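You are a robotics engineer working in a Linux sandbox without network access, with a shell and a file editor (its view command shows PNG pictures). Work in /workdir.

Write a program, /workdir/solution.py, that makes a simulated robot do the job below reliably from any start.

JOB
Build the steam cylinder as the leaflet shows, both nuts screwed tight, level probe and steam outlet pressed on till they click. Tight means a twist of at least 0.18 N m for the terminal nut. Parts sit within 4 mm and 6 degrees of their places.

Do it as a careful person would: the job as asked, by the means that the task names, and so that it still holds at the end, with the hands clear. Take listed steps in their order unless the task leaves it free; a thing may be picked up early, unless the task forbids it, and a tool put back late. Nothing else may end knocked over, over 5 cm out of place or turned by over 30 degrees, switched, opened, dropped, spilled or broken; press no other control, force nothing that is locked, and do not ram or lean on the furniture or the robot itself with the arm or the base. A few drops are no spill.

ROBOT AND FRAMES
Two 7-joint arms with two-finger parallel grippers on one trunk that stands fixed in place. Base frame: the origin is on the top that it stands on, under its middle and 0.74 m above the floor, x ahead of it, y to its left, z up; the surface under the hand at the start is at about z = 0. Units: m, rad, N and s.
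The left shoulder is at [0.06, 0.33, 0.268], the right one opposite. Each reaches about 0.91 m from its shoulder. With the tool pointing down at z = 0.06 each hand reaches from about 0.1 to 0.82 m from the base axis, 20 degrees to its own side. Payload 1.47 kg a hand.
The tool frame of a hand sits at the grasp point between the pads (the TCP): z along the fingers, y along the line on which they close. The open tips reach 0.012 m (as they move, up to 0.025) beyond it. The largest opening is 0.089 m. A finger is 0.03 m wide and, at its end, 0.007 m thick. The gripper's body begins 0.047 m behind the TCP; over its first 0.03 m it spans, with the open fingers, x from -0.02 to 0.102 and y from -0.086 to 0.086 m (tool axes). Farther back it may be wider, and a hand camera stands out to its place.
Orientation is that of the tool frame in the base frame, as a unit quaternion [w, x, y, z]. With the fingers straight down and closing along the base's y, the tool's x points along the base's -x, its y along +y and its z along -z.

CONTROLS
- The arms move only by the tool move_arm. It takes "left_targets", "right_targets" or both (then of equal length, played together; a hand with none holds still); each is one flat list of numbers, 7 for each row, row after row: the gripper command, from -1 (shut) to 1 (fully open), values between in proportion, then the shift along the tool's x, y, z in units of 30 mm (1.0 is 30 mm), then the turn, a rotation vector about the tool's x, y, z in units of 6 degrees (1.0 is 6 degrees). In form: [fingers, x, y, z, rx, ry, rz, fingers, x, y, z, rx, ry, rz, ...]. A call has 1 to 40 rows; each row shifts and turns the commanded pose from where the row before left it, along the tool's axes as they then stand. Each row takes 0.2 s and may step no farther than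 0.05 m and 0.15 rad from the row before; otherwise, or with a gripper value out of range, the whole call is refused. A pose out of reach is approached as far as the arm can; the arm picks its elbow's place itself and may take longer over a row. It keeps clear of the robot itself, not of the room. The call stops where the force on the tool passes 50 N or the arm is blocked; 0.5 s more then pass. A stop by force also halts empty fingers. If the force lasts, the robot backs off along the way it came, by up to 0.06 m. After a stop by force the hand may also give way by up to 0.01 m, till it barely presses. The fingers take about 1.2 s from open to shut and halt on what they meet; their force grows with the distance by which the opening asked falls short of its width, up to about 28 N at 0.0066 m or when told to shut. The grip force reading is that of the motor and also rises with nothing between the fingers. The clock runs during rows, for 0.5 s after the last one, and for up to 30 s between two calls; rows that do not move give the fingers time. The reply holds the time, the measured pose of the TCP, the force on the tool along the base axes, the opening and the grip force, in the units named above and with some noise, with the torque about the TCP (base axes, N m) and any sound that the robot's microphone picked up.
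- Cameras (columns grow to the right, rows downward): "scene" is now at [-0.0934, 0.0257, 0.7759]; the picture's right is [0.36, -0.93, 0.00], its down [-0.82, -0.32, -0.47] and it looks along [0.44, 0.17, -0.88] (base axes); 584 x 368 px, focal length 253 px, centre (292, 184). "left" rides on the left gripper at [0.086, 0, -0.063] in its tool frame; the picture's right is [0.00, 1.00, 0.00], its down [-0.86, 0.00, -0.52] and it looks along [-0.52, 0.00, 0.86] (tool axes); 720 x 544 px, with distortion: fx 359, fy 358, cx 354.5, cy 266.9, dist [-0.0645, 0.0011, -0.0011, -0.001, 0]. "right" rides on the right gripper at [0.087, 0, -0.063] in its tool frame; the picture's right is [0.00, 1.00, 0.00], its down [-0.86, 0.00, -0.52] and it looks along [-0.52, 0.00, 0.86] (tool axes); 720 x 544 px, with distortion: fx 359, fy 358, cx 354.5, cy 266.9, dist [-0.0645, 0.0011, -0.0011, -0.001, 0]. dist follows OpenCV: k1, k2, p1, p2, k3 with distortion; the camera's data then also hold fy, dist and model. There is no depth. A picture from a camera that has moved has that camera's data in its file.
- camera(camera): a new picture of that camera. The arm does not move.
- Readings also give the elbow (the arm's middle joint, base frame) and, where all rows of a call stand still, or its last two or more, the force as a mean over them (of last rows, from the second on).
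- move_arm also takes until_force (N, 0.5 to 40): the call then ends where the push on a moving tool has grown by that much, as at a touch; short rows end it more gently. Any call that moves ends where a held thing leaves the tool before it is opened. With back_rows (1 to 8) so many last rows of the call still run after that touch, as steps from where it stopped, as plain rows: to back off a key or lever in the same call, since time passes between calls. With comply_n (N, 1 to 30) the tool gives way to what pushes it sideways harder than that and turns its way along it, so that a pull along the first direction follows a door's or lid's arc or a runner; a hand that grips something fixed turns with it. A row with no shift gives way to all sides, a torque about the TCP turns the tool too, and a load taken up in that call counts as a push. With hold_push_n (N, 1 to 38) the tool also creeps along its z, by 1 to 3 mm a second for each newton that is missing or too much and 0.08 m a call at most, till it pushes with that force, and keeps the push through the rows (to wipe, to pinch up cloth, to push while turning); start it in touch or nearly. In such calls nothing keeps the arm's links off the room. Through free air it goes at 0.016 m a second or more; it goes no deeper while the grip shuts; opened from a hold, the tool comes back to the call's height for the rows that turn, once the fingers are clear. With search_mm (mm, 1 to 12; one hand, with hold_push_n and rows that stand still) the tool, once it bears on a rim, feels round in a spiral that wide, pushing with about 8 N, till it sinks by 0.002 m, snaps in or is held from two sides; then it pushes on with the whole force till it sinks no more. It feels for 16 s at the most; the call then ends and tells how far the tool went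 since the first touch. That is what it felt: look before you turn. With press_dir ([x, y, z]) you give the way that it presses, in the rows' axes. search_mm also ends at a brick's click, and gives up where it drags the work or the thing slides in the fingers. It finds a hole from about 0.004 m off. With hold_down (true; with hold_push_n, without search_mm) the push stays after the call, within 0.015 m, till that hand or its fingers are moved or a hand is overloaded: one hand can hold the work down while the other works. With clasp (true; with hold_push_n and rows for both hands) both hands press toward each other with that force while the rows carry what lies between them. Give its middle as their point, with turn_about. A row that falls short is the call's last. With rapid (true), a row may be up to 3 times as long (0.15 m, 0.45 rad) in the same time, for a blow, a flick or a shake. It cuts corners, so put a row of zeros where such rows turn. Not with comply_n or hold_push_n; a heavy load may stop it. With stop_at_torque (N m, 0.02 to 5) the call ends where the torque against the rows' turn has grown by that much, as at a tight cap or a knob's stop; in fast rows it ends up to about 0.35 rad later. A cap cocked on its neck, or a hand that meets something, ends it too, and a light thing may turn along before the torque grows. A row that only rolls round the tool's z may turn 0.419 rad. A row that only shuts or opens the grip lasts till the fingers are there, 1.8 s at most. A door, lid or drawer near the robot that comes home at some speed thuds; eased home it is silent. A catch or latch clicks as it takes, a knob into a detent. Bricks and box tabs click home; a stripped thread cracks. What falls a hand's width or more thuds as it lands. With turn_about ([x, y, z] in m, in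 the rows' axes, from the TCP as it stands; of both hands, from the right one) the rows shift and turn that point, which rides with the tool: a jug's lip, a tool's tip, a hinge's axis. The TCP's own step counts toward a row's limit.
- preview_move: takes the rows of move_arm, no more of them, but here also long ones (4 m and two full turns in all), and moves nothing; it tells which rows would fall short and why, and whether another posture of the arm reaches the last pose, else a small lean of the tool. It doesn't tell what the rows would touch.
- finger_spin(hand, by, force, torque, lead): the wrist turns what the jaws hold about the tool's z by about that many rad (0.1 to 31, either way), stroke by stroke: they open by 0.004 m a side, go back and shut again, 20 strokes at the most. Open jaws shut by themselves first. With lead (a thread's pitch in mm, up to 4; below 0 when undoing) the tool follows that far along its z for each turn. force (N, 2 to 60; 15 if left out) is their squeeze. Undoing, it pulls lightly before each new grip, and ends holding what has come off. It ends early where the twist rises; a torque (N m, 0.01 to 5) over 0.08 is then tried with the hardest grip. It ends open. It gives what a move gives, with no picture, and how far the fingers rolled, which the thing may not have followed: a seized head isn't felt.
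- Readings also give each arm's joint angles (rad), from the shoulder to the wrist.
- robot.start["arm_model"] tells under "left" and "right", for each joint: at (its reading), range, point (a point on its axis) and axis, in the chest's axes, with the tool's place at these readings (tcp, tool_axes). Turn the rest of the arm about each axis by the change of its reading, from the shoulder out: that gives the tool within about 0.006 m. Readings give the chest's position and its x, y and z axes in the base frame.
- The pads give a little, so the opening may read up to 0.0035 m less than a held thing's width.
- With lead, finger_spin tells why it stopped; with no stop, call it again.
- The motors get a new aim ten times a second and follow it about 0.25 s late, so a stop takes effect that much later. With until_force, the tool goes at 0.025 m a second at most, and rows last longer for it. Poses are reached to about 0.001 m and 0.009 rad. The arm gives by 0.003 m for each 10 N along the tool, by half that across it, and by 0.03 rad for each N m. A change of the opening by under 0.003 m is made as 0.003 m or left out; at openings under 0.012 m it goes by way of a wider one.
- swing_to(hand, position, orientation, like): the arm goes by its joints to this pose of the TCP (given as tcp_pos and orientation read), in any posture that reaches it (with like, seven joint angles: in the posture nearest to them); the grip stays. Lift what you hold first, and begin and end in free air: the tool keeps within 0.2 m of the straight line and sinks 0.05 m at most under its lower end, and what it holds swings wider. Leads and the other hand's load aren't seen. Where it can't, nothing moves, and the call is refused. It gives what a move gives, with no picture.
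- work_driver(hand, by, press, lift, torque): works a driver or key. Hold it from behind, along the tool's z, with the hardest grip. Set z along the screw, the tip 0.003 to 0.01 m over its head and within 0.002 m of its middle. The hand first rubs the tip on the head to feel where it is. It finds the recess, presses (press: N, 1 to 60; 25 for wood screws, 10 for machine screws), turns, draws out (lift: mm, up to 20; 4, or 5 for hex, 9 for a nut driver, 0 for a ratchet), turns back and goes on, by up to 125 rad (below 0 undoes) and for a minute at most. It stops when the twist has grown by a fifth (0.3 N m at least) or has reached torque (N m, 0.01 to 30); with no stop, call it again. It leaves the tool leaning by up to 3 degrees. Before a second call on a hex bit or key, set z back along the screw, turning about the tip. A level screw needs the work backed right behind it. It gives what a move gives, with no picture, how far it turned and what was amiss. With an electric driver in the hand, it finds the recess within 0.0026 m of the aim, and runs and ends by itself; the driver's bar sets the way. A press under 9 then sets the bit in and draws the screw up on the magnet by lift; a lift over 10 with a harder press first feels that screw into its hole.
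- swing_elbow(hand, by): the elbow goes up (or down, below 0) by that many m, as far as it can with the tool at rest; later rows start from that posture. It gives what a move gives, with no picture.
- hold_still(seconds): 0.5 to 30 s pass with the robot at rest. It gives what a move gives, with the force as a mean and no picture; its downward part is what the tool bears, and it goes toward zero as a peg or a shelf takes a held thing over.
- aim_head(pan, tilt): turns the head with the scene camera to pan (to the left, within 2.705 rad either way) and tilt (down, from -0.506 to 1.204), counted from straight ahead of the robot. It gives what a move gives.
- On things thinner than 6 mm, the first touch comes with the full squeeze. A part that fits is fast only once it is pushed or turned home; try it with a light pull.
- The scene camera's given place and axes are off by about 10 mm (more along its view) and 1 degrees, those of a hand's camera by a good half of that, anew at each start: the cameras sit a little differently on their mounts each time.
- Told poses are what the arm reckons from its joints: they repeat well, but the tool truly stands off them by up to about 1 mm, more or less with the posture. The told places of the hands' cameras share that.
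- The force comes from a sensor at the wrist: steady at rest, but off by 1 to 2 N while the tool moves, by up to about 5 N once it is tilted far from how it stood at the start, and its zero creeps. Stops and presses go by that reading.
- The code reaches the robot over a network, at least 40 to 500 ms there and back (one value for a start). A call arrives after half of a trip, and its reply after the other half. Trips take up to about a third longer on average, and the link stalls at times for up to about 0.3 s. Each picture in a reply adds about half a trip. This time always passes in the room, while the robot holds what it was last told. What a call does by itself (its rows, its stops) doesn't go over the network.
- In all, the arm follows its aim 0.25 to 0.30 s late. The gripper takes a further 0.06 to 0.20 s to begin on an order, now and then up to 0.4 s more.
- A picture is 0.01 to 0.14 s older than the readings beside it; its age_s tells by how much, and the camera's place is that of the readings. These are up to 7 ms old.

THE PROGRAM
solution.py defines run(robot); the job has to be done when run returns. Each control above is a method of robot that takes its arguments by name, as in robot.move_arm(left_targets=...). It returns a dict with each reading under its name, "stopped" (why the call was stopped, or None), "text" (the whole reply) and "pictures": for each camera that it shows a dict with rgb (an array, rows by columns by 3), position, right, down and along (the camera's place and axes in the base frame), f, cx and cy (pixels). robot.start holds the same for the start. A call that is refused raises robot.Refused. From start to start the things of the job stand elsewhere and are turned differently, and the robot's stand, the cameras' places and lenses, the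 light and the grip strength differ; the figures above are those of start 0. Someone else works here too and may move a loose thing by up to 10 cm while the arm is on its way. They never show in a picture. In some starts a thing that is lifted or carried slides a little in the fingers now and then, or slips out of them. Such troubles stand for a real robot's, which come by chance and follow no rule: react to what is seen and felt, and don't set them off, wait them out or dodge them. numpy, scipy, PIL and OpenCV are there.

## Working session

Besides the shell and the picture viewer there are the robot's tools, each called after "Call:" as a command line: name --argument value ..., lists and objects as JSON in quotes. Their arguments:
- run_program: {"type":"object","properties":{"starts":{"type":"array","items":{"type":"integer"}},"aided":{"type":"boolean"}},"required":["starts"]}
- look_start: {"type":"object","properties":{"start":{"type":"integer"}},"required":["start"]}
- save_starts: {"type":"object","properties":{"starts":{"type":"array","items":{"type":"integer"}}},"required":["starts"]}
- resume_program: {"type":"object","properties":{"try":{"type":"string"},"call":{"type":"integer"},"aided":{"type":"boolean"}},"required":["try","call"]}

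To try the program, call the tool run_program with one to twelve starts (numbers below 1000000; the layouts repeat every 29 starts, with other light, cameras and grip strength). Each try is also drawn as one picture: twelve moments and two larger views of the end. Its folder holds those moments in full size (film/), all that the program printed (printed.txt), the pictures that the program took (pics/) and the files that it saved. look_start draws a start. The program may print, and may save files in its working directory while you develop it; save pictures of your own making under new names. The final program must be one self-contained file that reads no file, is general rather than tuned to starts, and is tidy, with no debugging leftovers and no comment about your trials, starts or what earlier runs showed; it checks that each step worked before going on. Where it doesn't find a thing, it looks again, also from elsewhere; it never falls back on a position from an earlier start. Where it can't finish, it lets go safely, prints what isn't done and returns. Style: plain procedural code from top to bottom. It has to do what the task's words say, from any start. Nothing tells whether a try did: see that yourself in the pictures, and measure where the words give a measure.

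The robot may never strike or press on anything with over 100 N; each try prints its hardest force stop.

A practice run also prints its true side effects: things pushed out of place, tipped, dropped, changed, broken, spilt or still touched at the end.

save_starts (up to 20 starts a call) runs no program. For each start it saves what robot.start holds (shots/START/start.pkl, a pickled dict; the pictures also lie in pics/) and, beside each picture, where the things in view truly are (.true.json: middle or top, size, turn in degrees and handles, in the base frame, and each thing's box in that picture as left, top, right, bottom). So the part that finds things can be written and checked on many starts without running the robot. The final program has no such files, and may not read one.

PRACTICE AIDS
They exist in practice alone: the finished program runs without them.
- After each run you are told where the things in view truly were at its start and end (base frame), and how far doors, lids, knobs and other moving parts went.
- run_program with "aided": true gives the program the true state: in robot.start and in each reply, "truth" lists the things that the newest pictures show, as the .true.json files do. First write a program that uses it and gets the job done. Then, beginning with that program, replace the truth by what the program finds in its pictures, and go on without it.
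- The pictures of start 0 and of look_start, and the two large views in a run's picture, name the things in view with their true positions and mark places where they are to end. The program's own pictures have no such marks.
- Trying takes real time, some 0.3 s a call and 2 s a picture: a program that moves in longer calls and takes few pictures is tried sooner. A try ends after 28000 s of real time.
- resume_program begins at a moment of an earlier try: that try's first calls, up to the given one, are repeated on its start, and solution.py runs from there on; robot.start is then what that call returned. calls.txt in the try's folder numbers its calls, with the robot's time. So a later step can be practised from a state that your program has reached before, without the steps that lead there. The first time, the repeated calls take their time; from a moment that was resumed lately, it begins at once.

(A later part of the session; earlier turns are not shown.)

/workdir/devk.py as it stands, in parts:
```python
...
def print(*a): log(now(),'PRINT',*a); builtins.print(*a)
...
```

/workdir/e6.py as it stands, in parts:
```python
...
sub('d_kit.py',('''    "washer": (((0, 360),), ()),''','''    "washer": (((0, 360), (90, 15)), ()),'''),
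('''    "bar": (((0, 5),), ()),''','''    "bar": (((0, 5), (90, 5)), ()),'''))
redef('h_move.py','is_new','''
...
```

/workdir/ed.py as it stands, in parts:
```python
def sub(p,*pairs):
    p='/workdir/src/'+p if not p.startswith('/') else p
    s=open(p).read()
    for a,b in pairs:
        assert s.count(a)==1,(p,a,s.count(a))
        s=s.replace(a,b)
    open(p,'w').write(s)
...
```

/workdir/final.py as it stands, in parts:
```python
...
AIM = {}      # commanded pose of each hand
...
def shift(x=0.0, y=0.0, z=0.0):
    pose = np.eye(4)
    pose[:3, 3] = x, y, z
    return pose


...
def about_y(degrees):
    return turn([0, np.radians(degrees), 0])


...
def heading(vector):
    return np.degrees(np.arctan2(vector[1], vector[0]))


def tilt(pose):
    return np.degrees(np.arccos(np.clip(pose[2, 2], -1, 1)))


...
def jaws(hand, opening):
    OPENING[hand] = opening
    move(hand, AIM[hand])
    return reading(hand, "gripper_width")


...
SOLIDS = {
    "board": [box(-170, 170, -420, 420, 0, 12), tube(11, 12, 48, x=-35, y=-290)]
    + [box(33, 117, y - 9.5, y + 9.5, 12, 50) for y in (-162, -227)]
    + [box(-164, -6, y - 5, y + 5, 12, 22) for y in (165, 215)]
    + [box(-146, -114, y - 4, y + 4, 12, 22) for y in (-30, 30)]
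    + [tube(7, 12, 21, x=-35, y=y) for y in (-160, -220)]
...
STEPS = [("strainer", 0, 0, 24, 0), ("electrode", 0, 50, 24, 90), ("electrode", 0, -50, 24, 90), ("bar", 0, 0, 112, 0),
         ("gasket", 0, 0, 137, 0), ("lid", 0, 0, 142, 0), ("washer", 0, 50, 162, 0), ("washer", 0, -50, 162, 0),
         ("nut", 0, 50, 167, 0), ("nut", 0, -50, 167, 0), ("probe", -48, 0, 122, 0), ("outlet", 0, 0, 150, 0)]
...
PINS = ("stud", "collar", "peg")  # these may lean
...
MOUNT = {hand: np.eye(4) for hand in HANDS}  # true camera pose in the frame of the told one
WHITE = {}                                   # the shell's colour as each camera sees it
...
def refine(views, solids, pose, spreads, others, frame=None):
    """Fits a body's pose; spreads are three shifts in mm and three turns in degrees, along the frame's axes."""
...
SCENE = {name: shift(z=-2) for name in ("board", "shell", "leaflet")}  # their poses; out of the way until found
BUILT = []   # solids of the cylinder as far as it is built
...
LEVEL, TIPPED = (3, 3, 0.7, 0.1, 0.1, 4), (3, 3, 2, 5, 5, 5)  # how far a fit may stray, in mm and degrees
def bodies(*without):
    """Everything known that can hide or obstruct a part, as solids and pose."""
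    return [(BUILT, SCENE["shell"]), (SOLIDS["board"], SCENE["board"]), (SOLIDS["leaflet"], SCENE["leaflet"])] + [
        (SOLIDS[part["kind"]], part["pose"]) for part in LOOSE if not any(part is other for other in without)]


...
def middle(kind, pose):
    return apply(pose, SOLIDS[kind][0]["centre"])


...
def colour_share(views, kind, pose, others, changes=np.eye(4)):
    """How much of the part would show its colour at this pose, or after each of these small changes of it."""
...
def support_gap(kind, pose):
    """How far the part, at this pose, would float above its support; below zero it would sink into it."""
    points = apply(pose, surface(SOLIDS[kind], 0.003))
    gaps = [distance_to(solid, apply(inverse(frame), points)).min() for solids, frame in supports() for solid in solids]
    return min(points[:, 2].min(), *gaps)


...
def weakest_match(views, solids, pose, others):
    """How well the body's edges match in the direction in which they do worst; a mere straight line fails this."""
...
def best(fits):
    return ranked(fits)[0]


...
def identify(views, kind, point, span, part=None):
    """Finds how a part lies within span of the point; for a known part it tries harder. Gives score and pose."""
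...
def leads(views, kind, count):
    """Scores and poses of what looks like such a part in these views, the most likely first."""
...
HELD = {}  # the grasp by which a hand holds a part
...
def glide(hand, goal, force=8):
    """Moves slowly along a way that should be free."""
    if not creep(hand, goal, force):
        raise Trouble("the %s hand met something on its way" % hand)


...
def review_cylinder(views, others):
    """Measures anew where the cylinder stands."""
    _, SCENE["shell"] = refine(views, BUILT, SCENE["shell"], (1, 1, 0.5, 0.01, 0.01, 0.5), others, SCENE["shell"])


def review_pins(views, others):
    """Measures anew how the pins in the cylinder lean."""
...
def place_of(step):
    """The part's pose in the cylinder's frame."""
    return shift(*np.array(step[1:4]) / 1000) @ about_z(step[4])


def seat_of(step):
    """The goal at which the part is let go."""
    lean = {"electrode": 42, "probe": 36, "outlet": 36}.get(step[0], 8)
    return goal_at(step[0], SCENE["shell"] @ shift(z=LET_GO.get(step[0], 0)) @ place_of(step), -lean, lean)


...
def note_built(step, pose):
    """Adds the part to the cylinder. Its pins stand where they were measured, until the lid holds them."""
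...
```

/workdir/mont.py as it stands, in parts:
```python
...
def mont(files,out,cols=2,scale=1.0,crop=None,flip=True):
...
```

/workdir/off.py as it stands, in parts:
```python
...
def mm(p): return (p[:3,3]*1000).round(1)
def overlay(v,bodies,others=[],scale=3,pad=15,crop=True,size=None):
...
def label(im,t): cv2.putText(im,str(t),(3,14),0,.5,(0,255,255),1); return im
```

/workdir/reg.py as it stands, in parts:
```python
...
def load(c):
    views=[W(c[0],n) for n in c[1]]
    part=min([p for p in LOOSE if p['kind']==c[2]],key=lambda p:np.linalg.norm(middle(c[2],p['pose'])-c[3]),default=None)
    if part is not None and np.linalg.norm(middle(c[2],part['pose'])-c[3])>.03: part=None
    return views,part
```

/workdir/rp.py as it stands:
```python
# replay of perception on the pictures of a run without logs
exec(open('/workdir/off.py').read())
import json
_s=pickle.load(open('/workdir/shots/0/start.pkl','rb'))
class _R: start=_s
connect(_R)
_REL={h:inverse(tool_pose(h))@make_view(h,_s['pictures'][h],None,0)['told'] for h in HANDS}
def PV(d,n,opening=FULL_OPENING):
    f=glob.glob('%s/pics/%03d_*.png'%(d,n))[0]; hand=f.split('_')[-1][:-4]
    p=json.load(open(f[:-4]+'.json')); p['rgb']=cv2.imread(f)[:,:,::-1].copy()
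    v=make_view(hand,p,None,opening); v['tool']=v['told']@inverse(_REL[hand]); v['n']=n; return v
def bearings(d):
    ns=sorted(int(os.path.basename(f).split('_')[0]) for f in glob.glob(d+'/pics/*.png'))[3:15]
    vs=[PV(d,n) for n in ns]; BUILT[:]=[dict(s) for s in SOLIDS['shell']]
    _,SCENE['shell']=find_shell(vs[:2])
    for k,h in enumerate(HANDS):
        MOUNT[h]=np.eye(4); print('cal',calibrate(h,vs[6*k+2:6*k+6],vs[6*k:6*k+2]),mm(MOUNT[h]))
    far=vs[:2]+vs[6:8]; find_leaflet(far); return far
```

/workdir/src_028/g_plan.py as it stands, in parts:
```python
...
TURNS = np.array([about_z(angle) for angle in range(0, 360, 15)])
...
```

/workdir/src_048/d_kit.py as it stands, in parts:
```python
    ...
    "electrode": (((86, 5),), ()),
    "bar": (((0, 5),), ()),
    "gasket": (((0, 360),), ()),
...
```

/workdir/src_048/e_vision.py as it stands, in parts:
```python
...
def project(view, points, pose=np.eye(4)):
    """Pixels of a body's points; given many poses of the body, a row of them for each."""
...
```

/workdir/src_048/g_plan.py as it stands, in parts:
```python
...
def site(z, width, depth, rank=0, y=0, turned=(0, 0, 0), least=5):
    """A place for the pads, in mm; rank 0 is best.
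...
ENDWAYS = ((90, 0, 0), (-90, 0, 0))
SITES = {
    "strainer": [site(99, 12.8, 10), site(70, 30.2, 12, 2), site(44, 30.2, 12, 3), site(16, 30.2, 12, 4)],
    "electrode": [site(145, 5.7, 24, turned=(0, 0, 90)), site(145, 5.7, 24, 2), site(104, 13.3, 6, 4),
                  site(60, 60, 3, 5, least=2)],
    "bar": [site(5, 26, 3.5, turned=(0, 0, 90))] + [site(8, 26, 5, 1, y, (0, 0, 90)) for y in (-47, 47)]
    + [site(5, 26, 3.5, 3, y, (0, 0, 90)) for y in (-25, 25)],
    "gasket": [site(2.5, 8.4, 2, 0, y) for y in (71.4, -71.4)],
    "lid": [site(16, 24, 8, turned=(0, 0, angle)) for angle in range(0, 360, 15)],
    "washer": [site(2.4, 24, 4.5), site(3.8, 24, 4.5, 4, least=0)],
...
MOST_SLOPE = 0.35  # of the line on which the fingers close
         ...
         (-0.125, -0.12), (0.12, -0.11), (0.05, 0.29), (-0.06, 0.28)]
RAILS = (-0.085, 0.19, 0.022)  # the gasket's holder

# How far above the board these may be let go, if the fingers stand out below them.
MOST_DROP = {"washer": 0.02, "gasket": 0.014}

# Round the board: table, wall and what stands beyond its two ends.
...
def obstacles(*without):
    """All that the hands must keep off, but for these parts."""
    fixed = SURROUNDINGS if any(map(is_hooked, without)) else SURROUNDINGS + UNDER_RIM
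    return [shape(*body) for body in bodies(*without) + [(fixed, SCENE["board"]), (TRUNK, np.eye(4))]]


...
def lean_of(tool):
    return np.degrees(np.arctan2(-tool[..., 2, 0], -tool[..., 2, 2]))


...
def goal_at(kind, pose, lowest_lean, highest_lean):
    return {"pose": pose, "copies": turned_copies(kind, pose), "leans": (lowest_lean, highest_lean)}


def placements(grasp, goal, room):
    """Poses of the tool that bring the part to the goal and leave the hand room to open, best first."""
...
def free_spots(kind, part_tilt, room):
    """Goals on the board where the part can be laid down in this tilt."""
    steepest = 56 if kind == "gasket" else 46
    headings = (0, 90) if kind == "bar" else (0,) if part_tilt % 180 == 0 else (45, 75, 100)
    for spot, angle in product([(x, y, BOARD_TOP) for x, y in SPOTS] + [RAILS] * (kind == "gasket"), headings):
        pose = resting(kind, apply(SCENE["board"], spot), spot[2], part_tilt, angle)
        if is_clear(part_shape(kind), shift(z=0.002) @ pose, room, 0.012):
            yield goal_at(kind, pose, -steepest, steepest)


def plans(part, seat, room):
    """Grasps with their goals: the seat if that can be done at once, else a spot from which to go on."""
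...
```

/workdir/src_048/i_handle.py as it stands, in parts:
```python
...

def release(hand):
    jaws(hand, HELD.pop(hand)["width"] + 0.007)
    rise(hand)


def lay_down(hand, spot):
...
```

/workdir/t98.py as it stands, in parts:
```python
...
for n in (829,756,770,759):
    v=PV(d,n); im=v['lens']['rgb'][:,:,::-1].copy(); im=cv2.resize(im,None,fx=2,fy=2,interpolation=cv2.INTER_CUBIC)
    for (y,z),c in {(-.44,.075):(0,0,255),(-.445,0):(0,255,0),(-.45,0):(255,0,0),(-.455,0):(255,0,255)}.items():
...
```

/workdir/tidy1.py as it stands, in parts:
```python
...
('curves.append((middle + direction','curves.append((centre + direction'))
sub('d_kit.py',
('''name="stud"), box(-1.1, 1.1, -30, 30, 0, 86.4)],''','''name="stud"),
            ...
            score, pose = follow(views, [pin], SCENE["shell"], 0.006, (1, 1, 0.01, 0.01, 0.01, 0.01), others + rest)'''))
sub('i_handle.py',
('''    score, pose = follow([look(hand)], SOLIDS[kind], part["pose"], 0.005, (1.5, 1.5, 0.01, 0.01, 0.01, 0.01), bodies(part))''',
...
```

```bash
cd /workdir && cat src/b_motion.py; cat build.py allmock.sh; sed -n 1,200p mock.py
```

```text
# ---------------------------------------------------------------- arms

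def call(control, **arguments):
    reply = getattr(ROBOT["robot"], control)(**arguments)
    ROBOT["now"].update(reply)
    if any(line.startswith("heard") and "snap" in line for line in reply["text"].splitlines()):
        CLICKS.append(reply["time_s"])
    return reply


def other_hand(hand):
    return HANDS[1 - HANDS.index(hand)]


def reading(hand, name):
    return ROBOT["now"][hand + "_" + name]


def tool_pose(hand):
    w, x, y, z = reading(hand, "orientation")
    pose = shift(*reading(hand, "tcp_pos"))
    pose[:3, :3] = Rotation.from_quat([x, y, z, w]).as_matrix()
    return pose


def arm_model(told):
    """The arm in the base frame, with each joint as a twist matrix."""
    model = {key: np.array(value, float) for key, value in told.items()}
    model["point"] += ROBOT["now"]["chest position"]
    model["tool"] = shift(*(model["tcp"] + ROBOT["now"]["chest position"]))
    model["tool"][:3, :3] = model["tool_axes"].T
    model["twists"] = np.zeros((7, 4, 4))
    model["twists"][:, :3, :3] = np.cross(np.eye(3), model["axis"][:, None])
    model["twists"][:, :3, 3] = np.cross(model["point"], model["axis"])
    return model


def arm_chain(model, joints):
    """For each link the pose that takes it from where the model has it to where these angles put it."""
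    change, twists = (joints - model["at"])[:, None, None], model["twists"]
    steps = np.eye(4) + np.sin(change) * twists + (1 - np.cos(change)) * twists @ twists
    return np.array(list(accumulate(steps, np.matmul)))


def solve_arm(model, goal, elbow):
    """Joint angles that put the tool at goal with the third joint at elbow, or None."""
    outward = apply(goal, [0, 0, -0.2]) - model["point"][0]
    joints = np.array([np.radians(heading(outward)) * model["axis"][0, 2], 0.2, elbow, 1.6, 0, 1.3, 0])
    moving = [0, 1, 3, 4, 5, 6]
    for count in range(20):
        links = arm_chain(model, joints)
        tool, twists = links[6] @ model["tool"], links @ model["twists"] @ inverse(links)
        axes = twists[:, [2, 0, 1], [1, 2, 0]]
        error = np.concatenate([goal[:3, 3] - tool[:3, 3], 0.3 * turn_vector(goal @ inverse(tool))])
        if count == 0:
            joints[6] = error[3:] @ axes[6] / 0.3
        elif np.linalg.norm(error) < 3e-4:
            return wrapped(joints, 2 * np.pi)
        else:
            jacobian = np.hstack([(twists @ tool[:, 3])[:, :3], 0.3 * axes])[moving]
            step = np.linalg.solve(jacobian @ jacobian.T + 2e-5 * np.eye(6), jacobian @ error)
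            joints[moving] += step * min(1, 0.5 / max(abs(step).max(), 1e-9))
    return None


def posture(hand, goal):
    """Joint angles that reach goal with the elbow up and well inside the limits, or None."""
    model = ROBOT["arms"][hand]
    for elbow in (0, 0.5, -0.5):
        joints = solve_arm(model, goal, elbow)
        if joints is None or joints[3] < 0.55:
            return None
        lowest, highest = model["range"].T
        if (joints > lowest + 0.08).all() and (joints < highest - 0.08).all() and joints[5] > 0.2:
            return joints
    return None


def poses_between(start, goal, step):
    """Poses along the straight way, both ends included, at most step apart."""
    way, spin = goal[:3, 3] - start[:3, 3], turn_vector(inverse(start) @ goal)
    count = int(np.clip(np.ceil(max(np.linalg.norm(way) / step, np.linalg.norm(spin) / 0.13)), 1, 40))
    return [shift(*(way * share)) @ start @ turn(spin * share) for share in np.linspace(0, 1, count + 1)]


def rows_to(hand, goal, step):
    """The arguments for move_arm that take the hand straight to goal."""
    poses, rows = poses_between(AIM[hand], goal, step), []
    command = np.clip(2 * OPENING[hand] / FULL_OPENING - 1, -1, 1)
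    for before, after in zip(poses, poses[1:]):
        change = inverse(before) @ after
        rows += [command, *change[:3, 3] / 0.03, *turn_vector(change) / np.radians(6)]
    return {hand + "_targets": [float(value) for value in rows]}


def reachable(hand, goal):
    return "every row is in reach" in ROBOT["robot"].preview_move(**rows_to(hand, goal, 0.04))["text"]


def move(hand, goal, step=0.03, **options):
    """Moves in a straight line. With options, a stop is left for the caller to judge."""
    start = AIM[hand]
    reply = call("move_arm", **rows_to(hand, goal, step), **options)
    reached = tool_pose(hand)
    short = "out of reach" in reply["text"]
    if reply["stopped"] and "until_force" in options and not short:
        way = unit(goal[:3, 3] - start[:3, 3])
        AIM[hand] = shift(*(way * (way @ (reached[:3, 3] - goal[:3, 3])))) @ goal
    elif reply["stopped"] or short or "hold_push_n" in options:
        AIM[hand] = reached
    else:
        AIM[hand] = goal
    if short or (reply["stopped"] and not options):
        raise Trouble("the %s hand was stopped: %s" % (hand, reply["stopped"] or "out of reach"))
    return reply


def settle(hand, goal, tip=(0, 0, 0)):
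    """Trims away what the joints' friction leaves between the tool's point tip and its place at goal."""
    for _ in range(3):
        error = apply(goal, tip) - apply(tool_pose(hand), tip)
        if np.linalg.norm(error[:2]) < 0.0003:
            break
        move(hand, shift(*(0.7 * error[:2])) @ AIM[hand])


def jaws(hand, opening):
    OPENING[hand] = opening
    move(hand, AIM[hand])
    return reading(hand, "gripper_width")


def swing(hand, goal):
    """Goes by the joints to goal, through free air. False if the arm cannot take that pose."""
    joints = posture(hand, goal)
    if joints is None:
        return False
    x, y, z, w = Rotation.from_matrix(goal[:3, :3]).as_quat().tolist()
    try:
        reply = call("swing_to", hand=hand, position=goal[:3, 3].tolist(), orientation=[w, x, y, z],
                     like=joints.tolist())
    except ROBOT["robot"].Refused:
        return False
    AIM[hand] = tool_pose(hand) if reply["stopped"] else goal
    if reply["stopped"]:
        raise Trouble("the %s hand was stopped: %s" % (hand, reply["stopped"]))
    return True


def connect(robot):
    ROBOT.update(robot=robot, now=dict(robot.start), arms={})
    for hand in HANDS:
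        ROBOT["arms"][hand] = arm_model(robot.start["arm_model"][hand])
        AIM[hand] = tool_pose(hand)
        OPENING[hand] = reading(hand, "gripper_width")
import glob,re
s='\n\n\n'.join(open(f).read().strip('\n') for f in sorted(glob.glob('/workdir/src/*.py')))+'\n'
open('/workdir/final.py','w').write(s)
seq 0 28 | xargs -P2 -I{} sh -c 'python3 mock.py {} > /tmp/mock{}.txt 2>&1'
for i in $(seq 0 28); do echo "$(tail -1 /tmp/mock$i.txt) picks $(grep -c ' w[1-9]' /tmp/mock$i.txt) $(grep -h -E 'Setback|Not done|Error' /tmp/mock$i.txt | head -2 | tr '\n' ' ')"; done
# kinematic mock: control flow and planning only; vision is replaced by the truth
import sys,os,glob,pickle,time
for f in sorted(glob.glob('/workdir/src/*.py')): exec(compile(open(f).read(),f,'exec'))
sys.path.insert(0,'/workdir'); from tab import load
LAY=int(sys.argv[1]); st=pickle.load(open('/workdir/shots/0/start.pkl','rb')); th=load(LAY)
HH={'strainer':108,'electrode':160,'bar':10,'gasket':5,'lid':24,'washer':5,'nut':14,'probe':56,'outlet':46}
src=open('/workdir/t8h.py').read(); exec(src[src.index('NAMES='):src.index('def setup')])
WORLD=[{'kind':k,'pose':true_pose(k,t)} for k,n in NAMES.items() for t in th.get(n,[])]
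if os.environ.get('NUDGE'):
    for p in WORLD:
        if p['kind']=='probe': p['pose']=shift(*eval(os.environ['NUDGE']))@shift(.1685,.1621,.02)@about_z(-52.7)@about_y(90)
SH=shift(*th['cylinder shell'][0]['centre'][:2])
class Robot:
    Refused=type('Refused',(Exception,),{})
    start=st
    def __init__(s): s.p={}; s.w={h:FULL_OPENING for h in HANDS}; s.t=0; s.held={}; s.n=0
    def reply(s,**k):
        r=dict(stopped=None,text='',time_s=s.t,pictures={}); s.n+=1
        for h in HANDS:
            p=s.p.setdefault(h,tool_pose(h)); x,y,z,w=Rotation.from_matrix(p[:3,:3]).as_quat()
            r.update({h+'_tcp_pos':p[:3,3].copy(),h+'_orientation':[w,x,y,z],h+'_gripper_width':s.w[h],h+'_wrist_force':[0,0,0],h+'_joint angles':(lambda j:[0]*7 if j is None else j)(posture(h,p))})
            if h in s.held: s.held[h][0]['pose']=p@s.held[h][1]
        r.update(k); return r
    def preview_move(s,**k): return {'text':'every row is in reach'}
    def swing_to(s,hand,position,orientation,like):
        w,x,y,z=orientation; p=shift(*position); p[:3,:3]=Rotation.from_quat([x,y,z,w]).as_matrix(); s.p[hand]=p; s.t+=2.5; return s.reply()
    def hold_still(s,seconds): s.t+=seconds; return s.reply()
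    def camera(s,camera): return s.reply(pictures={camera:st['pictures'][camera]})
    def finger_spin(s,hand,**k): s.t+=150; return s.reply(stopped='torque',**{'fingers rolled':15})
    def move_arm(s,**k):
        h='left' if 'left_targets' in k else 'right'; rows=np.reshape(k[h+'_targets'],(-1,7)); p=s.p.setdefault(h,tool_pose(h))
        for r in rows:
            assert np.linalg.norm(r[1:4])*.03<=.05 and np.linalg.norm(r[4:])*np.radians(6)<=.15,r
            p=p@shift(*(r[1:4]*.03))@turn(r[4:]*np.radians(6)); s.t+=max(.2,np.linalg.norm(r[1:4])*.03/.025*('until_force' in k))
        s.p[h]=p; s.t+=.8; w=(rows[-1,0]+1)/2*FULL_OPENING
        if w>0: s.held.pop(h,None); s.w[h]=w
        elif h not in s.held:
            s.w[h]=0
            if LAST and is_near(LAST[0]['tool'],p,.004,3):
                g=LAST.pop(); part=near(g['kind'],middle(g['kind'],g['tool']@g['grip'])); s.held[h]=(part,inverse(p)@part['pose']); s.w[h]=g['width']
        return s.reply(text='heard: snap' if 'stop_at_torque' in k else '')
LAST=[]
def near(kind,point): return min((p for p in WORLD if p['kind']==kind),key=lambda p:np.linalg.norm(middle(kind,p['pose'])-point))
def make_view(hand,picture,tool,opening): return dict(lens=None,hand=hand,tool=tool,opening=opening)
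def find_leaflet(v): SCENE['leaflet']=SH@shift(.188,th['cylinder leaflet'][0]['centre'][1]-SH[1,3] if 'cylinder leaflet' in th else .22,.005)@about_y(30); return True
def find_shell(v): return .6,SH
def calibrate(h,a,b): SCENE.update(shell=SH,board=SH); return .6
def leads(v,kind,n): return [(.5,p['pose']) for p in WORLD if p['kind']==kind and np.linalg.norm((p['pose']-SH)[:2,3])>.08]
def identify(v,kind,point,*a): assert v; return .5,near(kind,point)['pose']
def follow(v,s,pose,*a): assert v; return .5,pose
def refine(v,s,pose,*a): return .5,pose
def by_colour(v,k,f,o): return f
def which_way_up(v,k,f,o): return f
def measure_grip(v,g): return g['grip']
cd0=come_down_on
def come_down_on(part,g):
    print('   %4.0f %3.0fs %s %s y%.0f l%.0f w%.0f'%(ROBOT['robot'].t,time.process_time(),part['kind'],g['hand'],heading(g['tool'][:3,1])-90,lean_of(g['tool']),g.get('width',0)*1000)); LAST[:]=[g] if 'grip' in g else []; return cd0(part,g)
SAVE=False; os.makedirs('/tmp/mk%d'%LAY,exist_ok=True); os.chdir('/tmp/mk%d'%LAY); open('log.txt','w'); open('calls.log','w')
if len(sys.argv)>2:
    mg0=measure_grip
    def measure_grip(v,g): BEST.append(0); return mg0(v,g)
    exec(open('/workdir/devk.py').read())
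if os.environ.get('FORCE'):
    tr0=transfers
    def transfers(kind,pose,goals,room,margins): return tr0(kind,pose,goals,room,(0.007,) if kind=='bar' else margins)
r=Robot(); run(r); print('layout',LAY,'robot time %.0f'%r.t,'calls',r.n,'cpu %.0f'%time.process_time())
```

```bash
cd /workdir && cat > t101.py <<'E'
exec(open('/workdir/rp.py').read())
d='runs/049_start283'
c=np.array([.355,.18,.13]); ims=[]
for n in (280,300,303,305,308,312,314,328,335,341,348,365):
    v=PV(d,n); u=project(v,c[None])[0]; im=cv2.imread(glob.glob('%s/pics/%03d_*.png'%(d,n))[0])
    ims.append(label(cv2.resize(cv2.getRectSubPix(im,(300,300),tuple(map(float,u))),(375,375))[::-1,::-1].copy(),n))
mont(ims,'o.png',4,1,flip=False)
E
python3 - <<'E'
exec(open('/workdir/rp.py').read())
d='/workdir/runs/049_start283'
import json
print(json.load(open(d+'/pics/300_left.json')).keys())
E
sed -i 's/^    v=PV(d,n);/    v=PV(d,n); MOUNT.setdefault(v["hand"],np.eye(4));/' t101.py; python3 t101.py; cat src/e_vision.py | head -60
```

```text
dict_keys(['position', 'right', 'down', 'along', 'f', 'cx', 'cy', 'fy', 'dist', 'model', 'age_s'])

# ---------------------------------------------------------------- measuring in pictures

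MOUNT = {hand: np.eye(4) for hand in HANDS}  # true camera pose in the frame of the told one
WHITE = {}                                   # the shell's colour as each camera sees it


def edge_field(image, blur):
    """For each pixel a complex number: twice the angle of the edge there, and how clear it is."""
    smooth = cv2.GaussianBlur(image, (0, 0), blur)
    across, down = cv2.Sobel(smooth, -1, 1, 0) / 8, cv2.Sobel(smooth, -1, 0, 1) / 8
    xx, yy, xy = (cv2.GaussianBlur(p.sum(axis=2), (0, 0), blur) for p in (across ** 2, down ** 2, across * down))
    floor = (0.035 * smooth.mean(axis=2) + 1.5) ** 2 / blur
    return ((xx - yy + 2j * xy) / (xx + yy + floor)).astype(np.complex64)


def make_view(hand, picture, tool, opening):
    told = shift(*picture["position"])
    told[:3, :3] = Rotation.from_matrix(np.array([picture[k] for k in ("right", "down", "along")]).T).as_matrix()
    image = picture["rgb"].astype(np.float32)
    return {"hand": hand, "told": told, "tool": tool, "opening": opening, "lens": picture,
            "image": cv2.GaussianBlur(image, (0, 0), 0.7),
            "sharp": edge_field(image, 0.8), "soft": edge_field(image, 1.6)}


def look(hand):
    picture = call("camera", camera=hand)["pictures"][hand]
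    return make_view(hand, picture, tool_pose(hand), reading(hand, "gripper_width"))


def camera_pose(view):
    return view["told"] @ MOUNT[view["hand"]]


def project(view, points, pose=np.eye(4)):
    """Pixels of a body's points; given many poses of the body, a row of them for each."""
    lens, pose = view["lens"], inverse(camera_pose(view)) @ pose
    x, y, depth = np.moveaxis(points @ pose[..., :3, :3].swapaxes(-1, -2) + pose[..., None, :3, 3], -1, 0)
    x, y = x / np.maximum(depth, 1e-3), y / np.maximum(depth, 1e-3)
    k1, k2, p1, p2, k3 = lens["dist"]
    square = np.minimum(x * x + y * y, 3)
    gain = 1 + square * (k1 + square * (k2 + square * k3))
    return np.stack([lens["f"] * (x * gain + 2 * p1 * x * y + p2 * (square + 2 * x * x)) + lens["cx"],
                     lens["fy"] * (y * gain + p1 * (square + 2 * y * y) + 2 * p2 * x * y) + lens["cy"]], axis=-1)


def in_picture(view, pixels):
    rows, columns = view["sharp"].shape
    return (pixels[..., 0] > 3) & (pixels[..., 0] < columns - 4) & (pixels[..., 1] > 3) & (pixels[..., 1] < rows - 4)


def in_sight(view, points, others):
    """Which base frame points are neither outside the picture nor behind the fingers or the others."""
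    seen = in_picture(view, project(view, points))
    for solids, pose in [(fingers(view["opening"] + 0.0005), view["tool"])] + others:
        back = inverse(pose)
        local, eye = apply(back, points[seen]), apply(back, camera_pose(view)[:3, 3])
        seen[seen] = ~np.any([hidden_by(solid, local, eye) for solid in solids], axis=0)
    return seen
```

View /workdir/o.png

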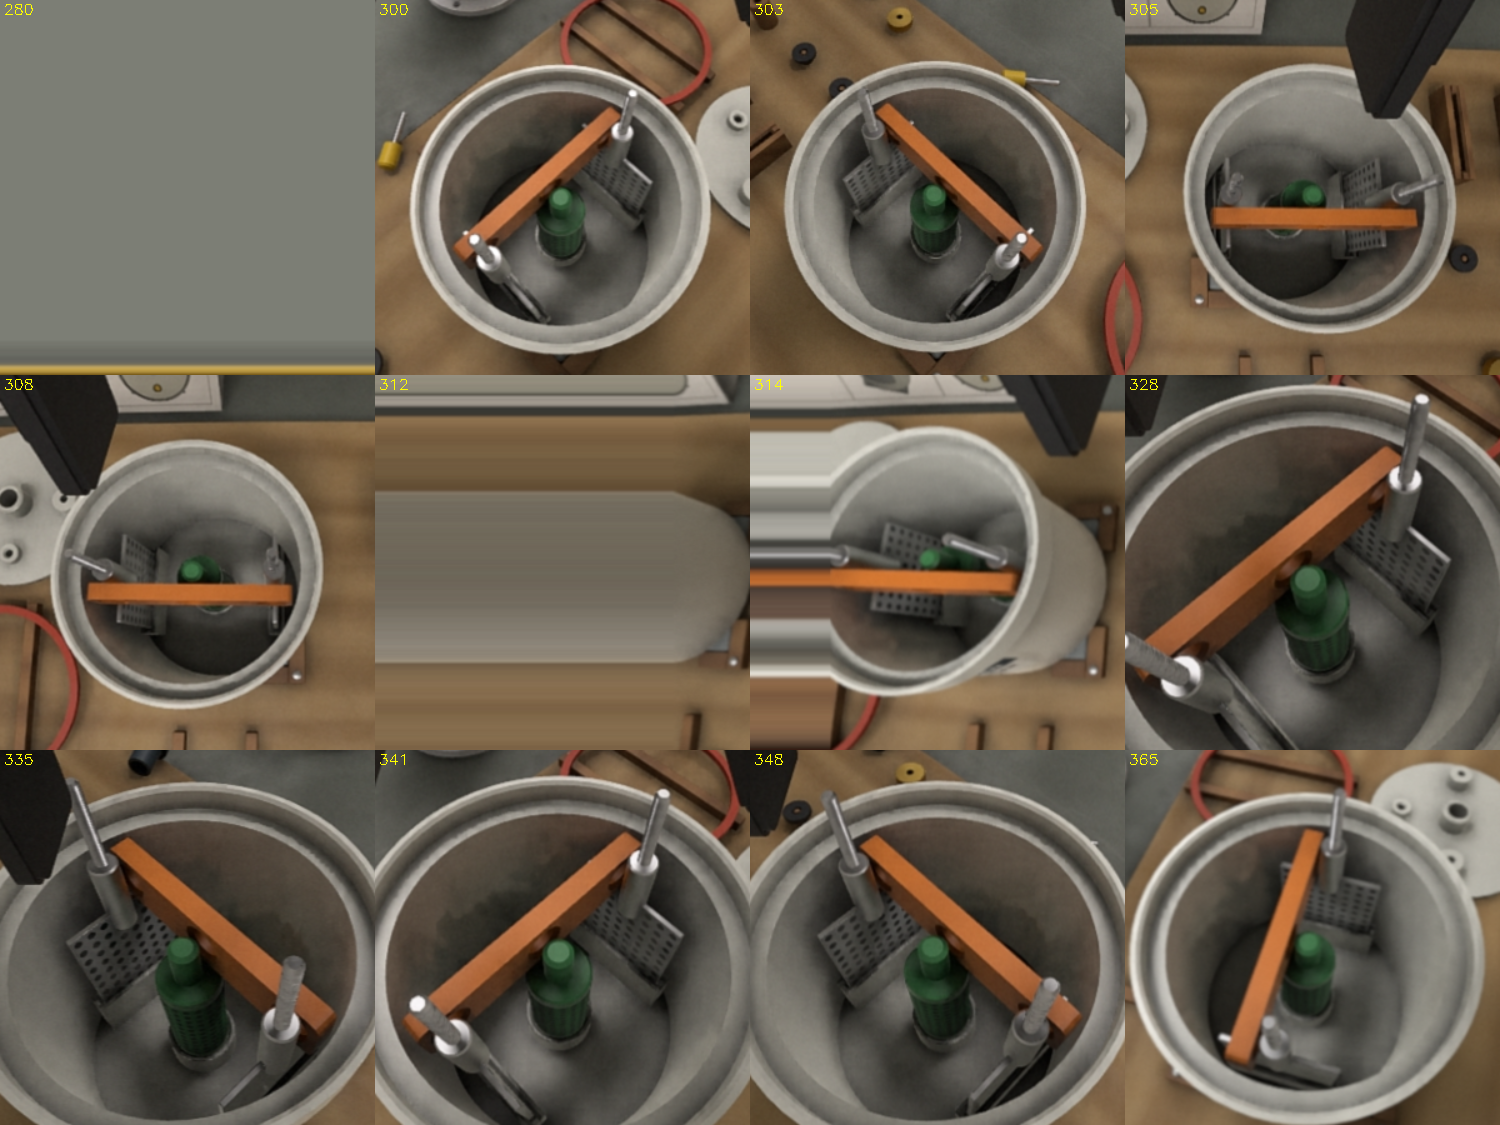

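```bash
cd /workdir && grep -h "DROP" runs/*/log.txt | awk '{print $5}' | sort | uniq -c; grep "DROP bar" runs/*/log.txt | cut -c1-200; for r in 033 042 043 048 049; do cat runs/${r}_start*/printed.txt; done | grep -v built | sort | uniq -c | sort -rn
```

```text
     23 bar
      1 electrode
     16 gasket
      1 lid
     17 nut
      6 outlet
      5 probe
     10 strainer
runs/023_start112/log.txt: 327.4   30 #177   DROP bar 12.5 s after pick at [225.6, 121.5, 47.2] now [446.1, -122.9, 127.8] move_arm True
runs/027_start136/log.txt:1430.6  143 #583   DROP bar 412.5 s after pick at [444.3, -132.5, 38.4] now [420.5, -39.7, 68.2] move_arm False
runs/028_start159/log.txt: 433.0   31 #177   DROP bar 4.3 s after pick at [444.5, -280.4, 38.4] now [444.3, -280.2, 178.2] move_arm False
runs/029_start201/log.txt: 426.5   54 #201   DROP bar 3.8 s after pick at [443.4, -175.1, 38.4] now [443.7, -174.5, 212.9] move_arm True
runs/031_start230/log.txt: 334.9   35 #143   DROP bar 2.8 s after pick at [223.9, 122.0, 47.2] now [224.3, 122.1, 98.5] move_arm False
runs/032_start2/log.txt: 337.6   29 #165   DROP bar 1.8 s after pick at [444.1, -181.3, 38.3] now [444.5, -181.9, 65.5] move_arm False
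runs/032_start30/log.txt: 349.1   35 #166   DROP bar 3.1 s after pick at [225.7, 76.9, 48.0] now [225.5, 76.7, 114.4] move_arm False
runs/032_start30/log.txt: 445.1   53 #211   DROP bar 6.3 s after pick at [227.0, 72.4, 47.2] now [226.6, 72.4, 286.6] move_arm True
runs/032_start33/log.txt: 299.9   28 #140   DROP bar 12.9 s after pick at [225.9, 173.6, 47.2] now [444.4, -74.6, 72.8] move_arm False
runs/032_start39/log.txt: 299.5   29 #144   DROP bar 2.0 s after pick at [225.5, 22.4, 47.2] now [225.6, 22.1, 77.2] move_arm False
runs/032_start39/log.txt: 394.3   42 #186   DROP bar 11.4 s after pick at [226.1, 21.8, 47.2] now [445.1, -222.2, 119.9] move_arm True
runs/032_start44/log.txt: 357.3   26 #150   DROP bar 11.3 s after pick at [225.5, 73.8, 47.2] now [446.7, -169.9, 289.4] swing_to True
runs/032_start9/log.txt: 458.5   38 #179   DROP bar 13.5 s after pick at [224.9, 122.1, 47.2] now [447.1, -123.8, 86.4] move_arm True
runs/032_start9/log.txt: 651.1   59 #250   DROP bar 13.9 s after pick at [563.1, 72.7, 30.3] now [451.2, 108.9, 291.5] swing_to True
runs/036_start2/log.txt: 303.1   31 #142   DROP bar 1.9 s after pick at [223.3, 122.4, 47.2] now [222.9, 121.8, 76.5] move_arm False
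runs/036_start2/log.txt: 407.9   48 #186   DROP bar 10.5 s after pick at [222.2, 123.1, 48.0] now [444.0, -123.6, 288.8] swing_to True
runs/037_start1019/log.txt: 289.6   35 #136   DROP bar 4.2 s after pick at [224.9, 176.1, 48.0] now [225.4, 175.5, 136.0] move_arm False
runs/037_start1034/log.txt: 393.2   36 #173   DROP bar 2.1 s after pick at [444.4, -182.9, 38.4] now [445.0, -183.3, 68.4] move_arm False
runs/037_start1040/log.txt: 329.7   32 #150   DROP bar 9.0 s after pick at [223.5, 122.7, 47.2] now [444.5, -119.4, 288.8] swing_to True
runs/037_start1040/log.txt: 402.6   45 #182   DROP bar 1.5 s after pick at [445.3, -180.7, 38.4] now [445.0, -180.9, 58.3] move_arm False
runs/037_start1040/log.txt: 481.6   58 #218   DROP bar 6.2 s after pick at [443.6, -180.9, 38.3] now [441.0, -37.4, 295.6] swing_to True
runs/039_start1067/log.txt: 341.5   31 #171   DROP bar 3.8 s after pick at [445.5, -182.2, 38.3] now [445.0, -182.0, 204.4] move_arm True
runs/039_start1067/log.txt: 411.0   44 #205   DROP bar 3.8 s after pick at [445.3, -182.8, 38.3] now [445.3, -182.2, 210.9] move_arm True
      8 Setback: the nut did not get tight
      8 Setback: no way was found to grip the probe
      7 Setback: no way was found to grip the strainer
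      7 Setback: no way was found to grip the bar
      5 Setback: the left hand was stopped: stopped (left hand): the held thing left the tool; the commanded pose is now the measured one
      4 Setback: the outlet was not found
      4 Setback: the nut is no longer where it was
      4 Setback: the nut has slipped
      4 Setback: the left hand was stopped: stopped in row 8 (left hand): the held thing left the tool; the commanded pose is now the measured one
      4 Setback: the fingers missed the nut
      3 Setback: the right hand was stopped: stopped (right hand): the held thing left the tool; the commanded pose is now the measured one
      3 Setback: the left hand was stopped: stopped in row 6 (left hand): the held thing left the tool; the commanded pose is now the measured one
      3 Setback: the bar has slipped
      3 Setback: no way was found to grip the outlet
      2 Setback: the right hand was stopped: stopped in row 8 (right hand): the held thing left the tool; the commanded pose is now the measured one
      2 Setback: the right hand was stopped: stopped in row 4 (right hand): the held thing left the tool; the commanded pose is now the measured one
      2 Setback: the left hand was stopped: stopped in row 5 (left hand): the held thing left the tool; the commanded pose is now the measured one
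      2 Setback: the bar is no longer where it was
      1 Setback: the strainer has slipped
      1 Setback: the right hand was stopped: stopped in row 7 (right hand): the held thing left the tool; the commanded pose is now the measured one
      1 Setback: the right hand was stopped: stopped in row 6 (right hand): the held thing left the tool; the commanded pose is now the measured one
      1 Setback: the right hand was stopped: stopped in row 5 (right hand): the held thing left the tool; the commanded pose is now the measured one
      1 Setback: the right hand was stopped: stopped in row 1 (right hand): the held thing left the tool; the commanded pose is now the measured one
      1 Setback: the probe is no longer where it was
      1 Setback: the outlet has slipped
      1 Setback: the lid has slipped
      1 Not done: strainer, electrode, electrode, bar, gasket, lid, washer, washer, nut, nut, probe, outlet
      1 Not done: probe, outlet
      1 Not done: outlet
      1 Not done: nut, nut, probe, outlet
      1 Not done: bar, gasket, lid, washer, washer, nut, nut, probe, outlet
```

```bash
cd /workdir && cat > t102.py <<'E'
exec(open('/workdir/rp.py').read())
d='runs/049_start283'
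far=bearings(d)
for s in STEPS[:3]: note_built(s,SCENE['shell']@place_of(s))
vs=[PV(d,n) for n in (227,230)]
review_cylinder(vs,[]); review_pins(vs,[])
print(mm(SCENE['shell']),[(s['name'],(s['centre']*1000).round(1)) for s in BUILT if s['name'] in PINS])
pickle.dump((MOUNT,WHITE,SCENE,BUILT,[],{}, {}),open(d+'/state03.pkl','wb'))
vs=[PV(d,n) for n in (300,303)]
t=time.time(); p=find_seated
ov=[PV(d,n) for n in (305,308,312,314)]
for s,p in leads(ov,'bar',1): print('lead %.2f'%s,(middle('bar',p)*1000).round(1),round(tilt(p)),round(heading(p[:3,1])),round(time.time()-t))
for ns in ((320,323),(328,335),(341,348)):
    vs=[PV(d,n) for n in ns]
    part=dict(kind='bar',pose=p)
    s,q=identify(vs,'bar',middle('bar',p),.014,part); print(ns,'%.2f'%s,q is not None and ((middle('bar',q)*1000).round(1),round(tilt(q)),round(heading(q[:3,1]))))
E
python3 t102.py
```

```text
cal 0.6725201485101927 [-2.3  6.1 -5.6]
cal 0.6150609028002293 [2.1 0.8 5.1]
[355.  178.6  -0.3] [('peg', array([  0.4,  -0.1, 120.2])), ('collar', array([  0.1,  49.4, 121.9])), ('stud', array([  0.3,  48.6, 162.3])), ('collar', array([ -0.2, -51.8, 121.9])), ('stud', array([ -0.2, -51.9, 162.3]))]
lead 0.10 [355.2 178.3 136.1] 0 -96 2
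lead 0.59 [345.5 176.6 112.2] 81 -96 6
lead 0.58 [348.9 221.   77.5] 97 -40 6
(320, 323) 0.08 (array([353.7, 221.1,  17. ]), 0, -175)
(328, 335) 0.10 (array([352.8, 227. ,  17. ]), 0, 180)
(341, 348) 0.08 (array([353.7, 220.9,  17. ]), 0, -175)
```

```bash
cd /workdir && cat ed.py && diff -r src src_048 && echo same; grep -n "MOST_SLOPE" src/*.py; cat reg.py | head -40
```

```text
def sub(p,*pairs):
    p='/workdir/src/'+p if not p.startswith('/') else p
    s=open(p).read()
    for a,b in pairs:
        assert s.count(a)==1,(p,a,s.count(a))
        s=s.replace(a,b)
    open(p,'w').write(s)
def redef(p,name,new):
    """replaces a top level function"""
    import re
    p='/workdir/src/'+p; s=open(p).read()
    i=s.index('def %s('%name); m=re.search(r'\n\n\n(?=\S)',s[i:]); j=i+m.start() if m else len(s)
    s=s[:i]+new.strip('\n')+s[j:] if new.strip() else s[:i].rstrip('\n')+s[j:]
    open(p,'w').write(s.rstrip('\n')+'\n')
same
src/g_plan.py:32:MOST_SLOPE = 0.35  # of the line on which the fingers close
src/g_plan.py:179:        if abs(frame[2, 1]) > MOST_SLOPE or fingerprint(facing) in tried:
src/g_plan.py:224:    tools = tools[(abs(tools[:, 2, 1]) < MOST_SLOPE) & (lean_of(tools) > lowest) & (lean_of(tools) < highest)]
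# regression set of close identifications from dev runs
from off import *
import re
def cases(kinds=None,pat='runs/02[2-9]_start*'):
    for d in sorted(glob.glob(pat)):
        if not os.path.exists(d+'/log.txt'): continue
        for l in open(d+'/log.txt'):
            m=re.search(r'identify v([\d,]+) ([\d.]+) (\w+) \[([^\]]*)\] t(\S+) h(\S+) ERR \[([^\]]*)\] true t(\d+)',l)
            if m and (not kinds or m.group(3) in kinds):
                e=np.array(eval(m.group(7)))
                if np.linalg.norm(e)<15 and os.path.exists('%s/v%03d.pkl'%(d,int(m.group(1).split(',')[0]))):
                    yield d,[int(x) for x in m.group(1).split(',')],m.group(3),np.array(eval(m.group(4)))/1000,float(m.group(5)),int(m.group(8)),float(m.group(2))
def load(c):
    views=[W(c[0],n) for n in c[1]]
    part=min([p for p in LOOSE if p['kind']==c[2]],key=lambda p:np.linalg.norm(middle(c[2],p['pose'])-c[3]),default=None)
    if part is not None and np.linalg.norm(middle(c[2],part['pose'])-c[3])>.03: part=None
    return views,part
```

```bash
cd /workdir && python3 - <<'E'
from ed import *
sub('g_plan.py',
 ('''    + [site(5, 26, 3.5, 3, y, (0, 0, 90)) for y in (-25, 25)],
''','''    + [site(5, 26, 3.5, 3, y, (0, 0, 90)) for y in (-25, 25)]
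    + [site(5, 10, 0, 4, y, ENDWAYS[0]) for y in (-25, 25)],
'''),
 ('''MOST_SLOPE = 0.35  # of the line on which the fingers close
''','''MOST_SLOPE = dict.fromkeys(SITES, 0.35) | {"bar": 0.72}  # of the line on which the fingers close
'''),
 ('''RAILS = (-0.085, 0.19, 0.022)  # the gasket's holder
''','''RAILS = (-0.085, 0.19, 0.022)  # the gasket's holder

# Held by its faces, the bar is set on one long edge, leaning so far that it falls flat.
FALLING_BAR = shift(x=0.013) @ about_y(50) @ shift(x=-0.013)
'''),
 ('abs(frame[2, 1]) > MOST_SLOPE or','abs(frame[2, 1]) > MOST_SLOPE[kind] or'),
 ('''    tools = tools[(abs(tools[:, 2, 1]) < MOST_SLOPE) & (lean_of(tools) > lowest) & (lean_of(tools) < highest)]
''','''    slopes, leans = abs(tools[:, 2, 1]), lean_of(tools)
    tools = tools[(slopes < MOST_SLOPE[grasp["kind"]]) & (leans > lowest) & (leans < highest)]
'''),
 ('''            yield goal_at(kind, pose, -steepest, steepest)
''','''            goal = goal_at(kind, pose, -steepest, steepest)
            if kind == "bar":
                goal["copies"] = np.vstack([goal["copies"], *(copy @ FALLING_BAR @ TURNS[::12] for copy in goal["copies"])])
            yield goal
'''))
sub('i_handle.py',
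 ('''def release(hand):
    jaws(hand, HELD.pop(hand)["width"] + 0.007)
''','''def release(hand):
    jaws(hand, HELD.pop(hand)["width"] + 0.007)
    if abs(AIM[hand][2, 1]) > 0.5:  # one finger lies under the part
        glide(hand, AIM[hand] @ shift(z=-0.02))
'''))
sub('d_kit.py',('''    "bar": (((0, 5),), ()),''','''    "bar": (((0, 5), (90, 5)), ()),'''))
E
cat > t103.py <<'E'
exec(open('/workdir/rp.py').read())
d='runs/049_start283'
m,w,sc,b,lo,_,_=pickle.load(open(d+'/state03.pkl','rb')); MOUNT.update(m); WHITE.update(w); SCENE.update(sc); BUILT[:]=b
ov=[PV(d,n) for n in (305,308,312,314)]; t=time.time()
ls=list(leads(ov,'bar',1))
for s,p in ls: print('lead %.2f'%s,(middle('bar',p)*1000).round(1),round(tilt(p)),round(heading(p[:3,1])),round(time.time()-t))
p=[p for s,p in ls if s>.3][0]
for ns in ((320,323),(328,335),(341,348)):
    vs=[PV(d,n) for n in ns]
    part=dict(kind='bar',pose=p)
    s,q=identify(vs,'bar',middle('bar',p),.014,part); print(ns,'%.2f'%s,q is not None and ((middle('bar',q)*1000).round(1),round(tilt(q)),round(heading(q[:3,1]))),round(time.time()-t))
    if s>.4: good=q
pickle.dump(good,open('p283.pkl','wb'))
part=dict(kind='bar',pose=good); room=obstacles(part)
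for g,goal in islice(plans(part,seat_of(STEPS[3]),room),6):
    tool=next(placements(g,goal,room))
    print(g['hand'],g['width'],'lean',round(lean_of(g['tool'])),'slope %.2f'%g['tool'][2,1],mm(g['tool']),mm(g['pad']),g['opening'],'->',mm(goal['pose']),mm(tool),tool[:3,2],round(time.time()-t))
E
python3 t103.py
```

```text
lead 0.43 [339.1 178.8 143.5] 90 89 9
lead 0.59 [345.5 176.6 112.2] 81 -96 9
lead 0.58 [348.9 221.   77.5] 97 -40 9
(320, 323) 0.51 (array([332.9, 181.7, 117.1]), 112, 85) 16
(328, 335) 0.22 (array([338. , 181. , 143.3]), 90, 90) 25
(341, 348) 0.62 (array([332.5, 179.8, 114.9]), 70, -81) 32
left 0.01 lean -15 slope 0.35 [343.6 154.8 145.4] [-8.   0.  19.8] 0.015000000000000001 -> [ 443.9 -180.4   12. ] [ 480.8 -177.5   44. ] [-0.2  -0.63 -0.75] 32
left 0.01 lean -15 slope 0.35 [343.6 154.8 145.4] [-8.   0.  19.8] 0.015000000000000001 -> [ 393.9 -180.5   12. ] [ 430.8 -177.5   44. ] [-0.2  -0.63 -0.75] 33
left 0.01 lean -15 slope 0.35 [343.6 154.8 145.4] [-8.   0.  19.8] 0.015000000000000001 -> [228.8 -90.7  12. ] [ 231.7 -127.5   44. ] [-0.63  0.2  -0.75] 33
left 0.01 lean -15 slope 0.35 [343.6 154.8 145.4] [-8.   0.  19.8] 0.015000000000000001 -> [403.2 399.5  12. ] [400.3 436.4  44. ] [ 0.63 -0.2  -0.75] 34
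left 0.01 lean -15 slope 0.35 [343.6 154.8 145.4] [-8.   0.  19.8] 0.015000000000000001 -> [228.6  59.3  12. ] [191.8  56.4  44. ] [ 0.2   0.63 -0.75] 35
left 0.01 lean -15 slope 0.35 [343.6 154.8 145.4] [-8.   0.  19.8] 0.015000000000000001 -> [403.2 469.5  12. ] [440.  472.5  44. ] [-0.2  -0.63 -0.75] 36
```

```bash
cd /workdir && cat > t104.py <<'E'
exec(open('/workdir/rp.py').read())
d='runs/049_start283'
m,w,sc,b,lo,_,_=pickle.load(open(d+'/state03.pkl','rb')); MOUNT.update(m); WHITE.update(w); SCENE.update(sc); BUILT[:]=b
good=pickle.load(open('p283.pkl','rb'))
vs=[PV(d,n) for n in (328,335,341,348)]
others=bodies()
res=[]
for roll in range(60,125,10):
    p=shift(.341,.179,.125)@about_y(roll)@shift(z=-.005)
    s,q=refine(vs,SOLIDS['bar'],p,TIPPED,others); s,q=refine(vs,SOLIDS['bar'],q,TIPPED,others)
    print(roll,'%.2f'%s,(middle('bar',q)*1000).round(1),q[:3,2],round(heading(q[:3,1])),'gap',round(support_gap('bar',q)*1000,1),'%.2f'%colour_share(vs,'bar',q,others),'%.2f'%weakest_match(vs,SOLIDS['bar'],q,others)); res.append((s,q))
q=best(res)[1]; pickle.dump(q,open('q283.pkl','wb'))
mont([overlay(v,[(SOLIDS['bar'],p)],others,size=370) for p in (good,q) for v in vs],'o.png',4,1)
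E
python3 t104.py
```

```text
60 0.21 [340.7 179.1 125.7] [0.78 0.03 0.63] 90 gap -4.7 0.42 -0.07
70 0.56 [341.4 178.9 125.6] [ 1.   -0.01  0.  ] 90 gap 1.3 0.68 0.48
80 0.56 [341.4 178.9 125.7] [ 1.   -0.01  0.  ] 90 gap 1.3 0.68 0.48
90 0.56 [341.4 178.9 125.7] [ 1.   -0.01  0.  ] 90 gap 1.3 0.68 0.48
100 0.56 [341.4 178.9 125.7] [ 1.   -0.01  0.  ] 90 gap 1.3 0.68 0.48
110 0.08 [340.  179.2 122.4] [ 0.93 -0.02 -0.37] 89 gap -1.8 0.73 -0.01
120 0.44 [340.6 179.2 126.2] [ 0.69  0.   -0.72] 89 gap -6.0 0.66 0.40
```

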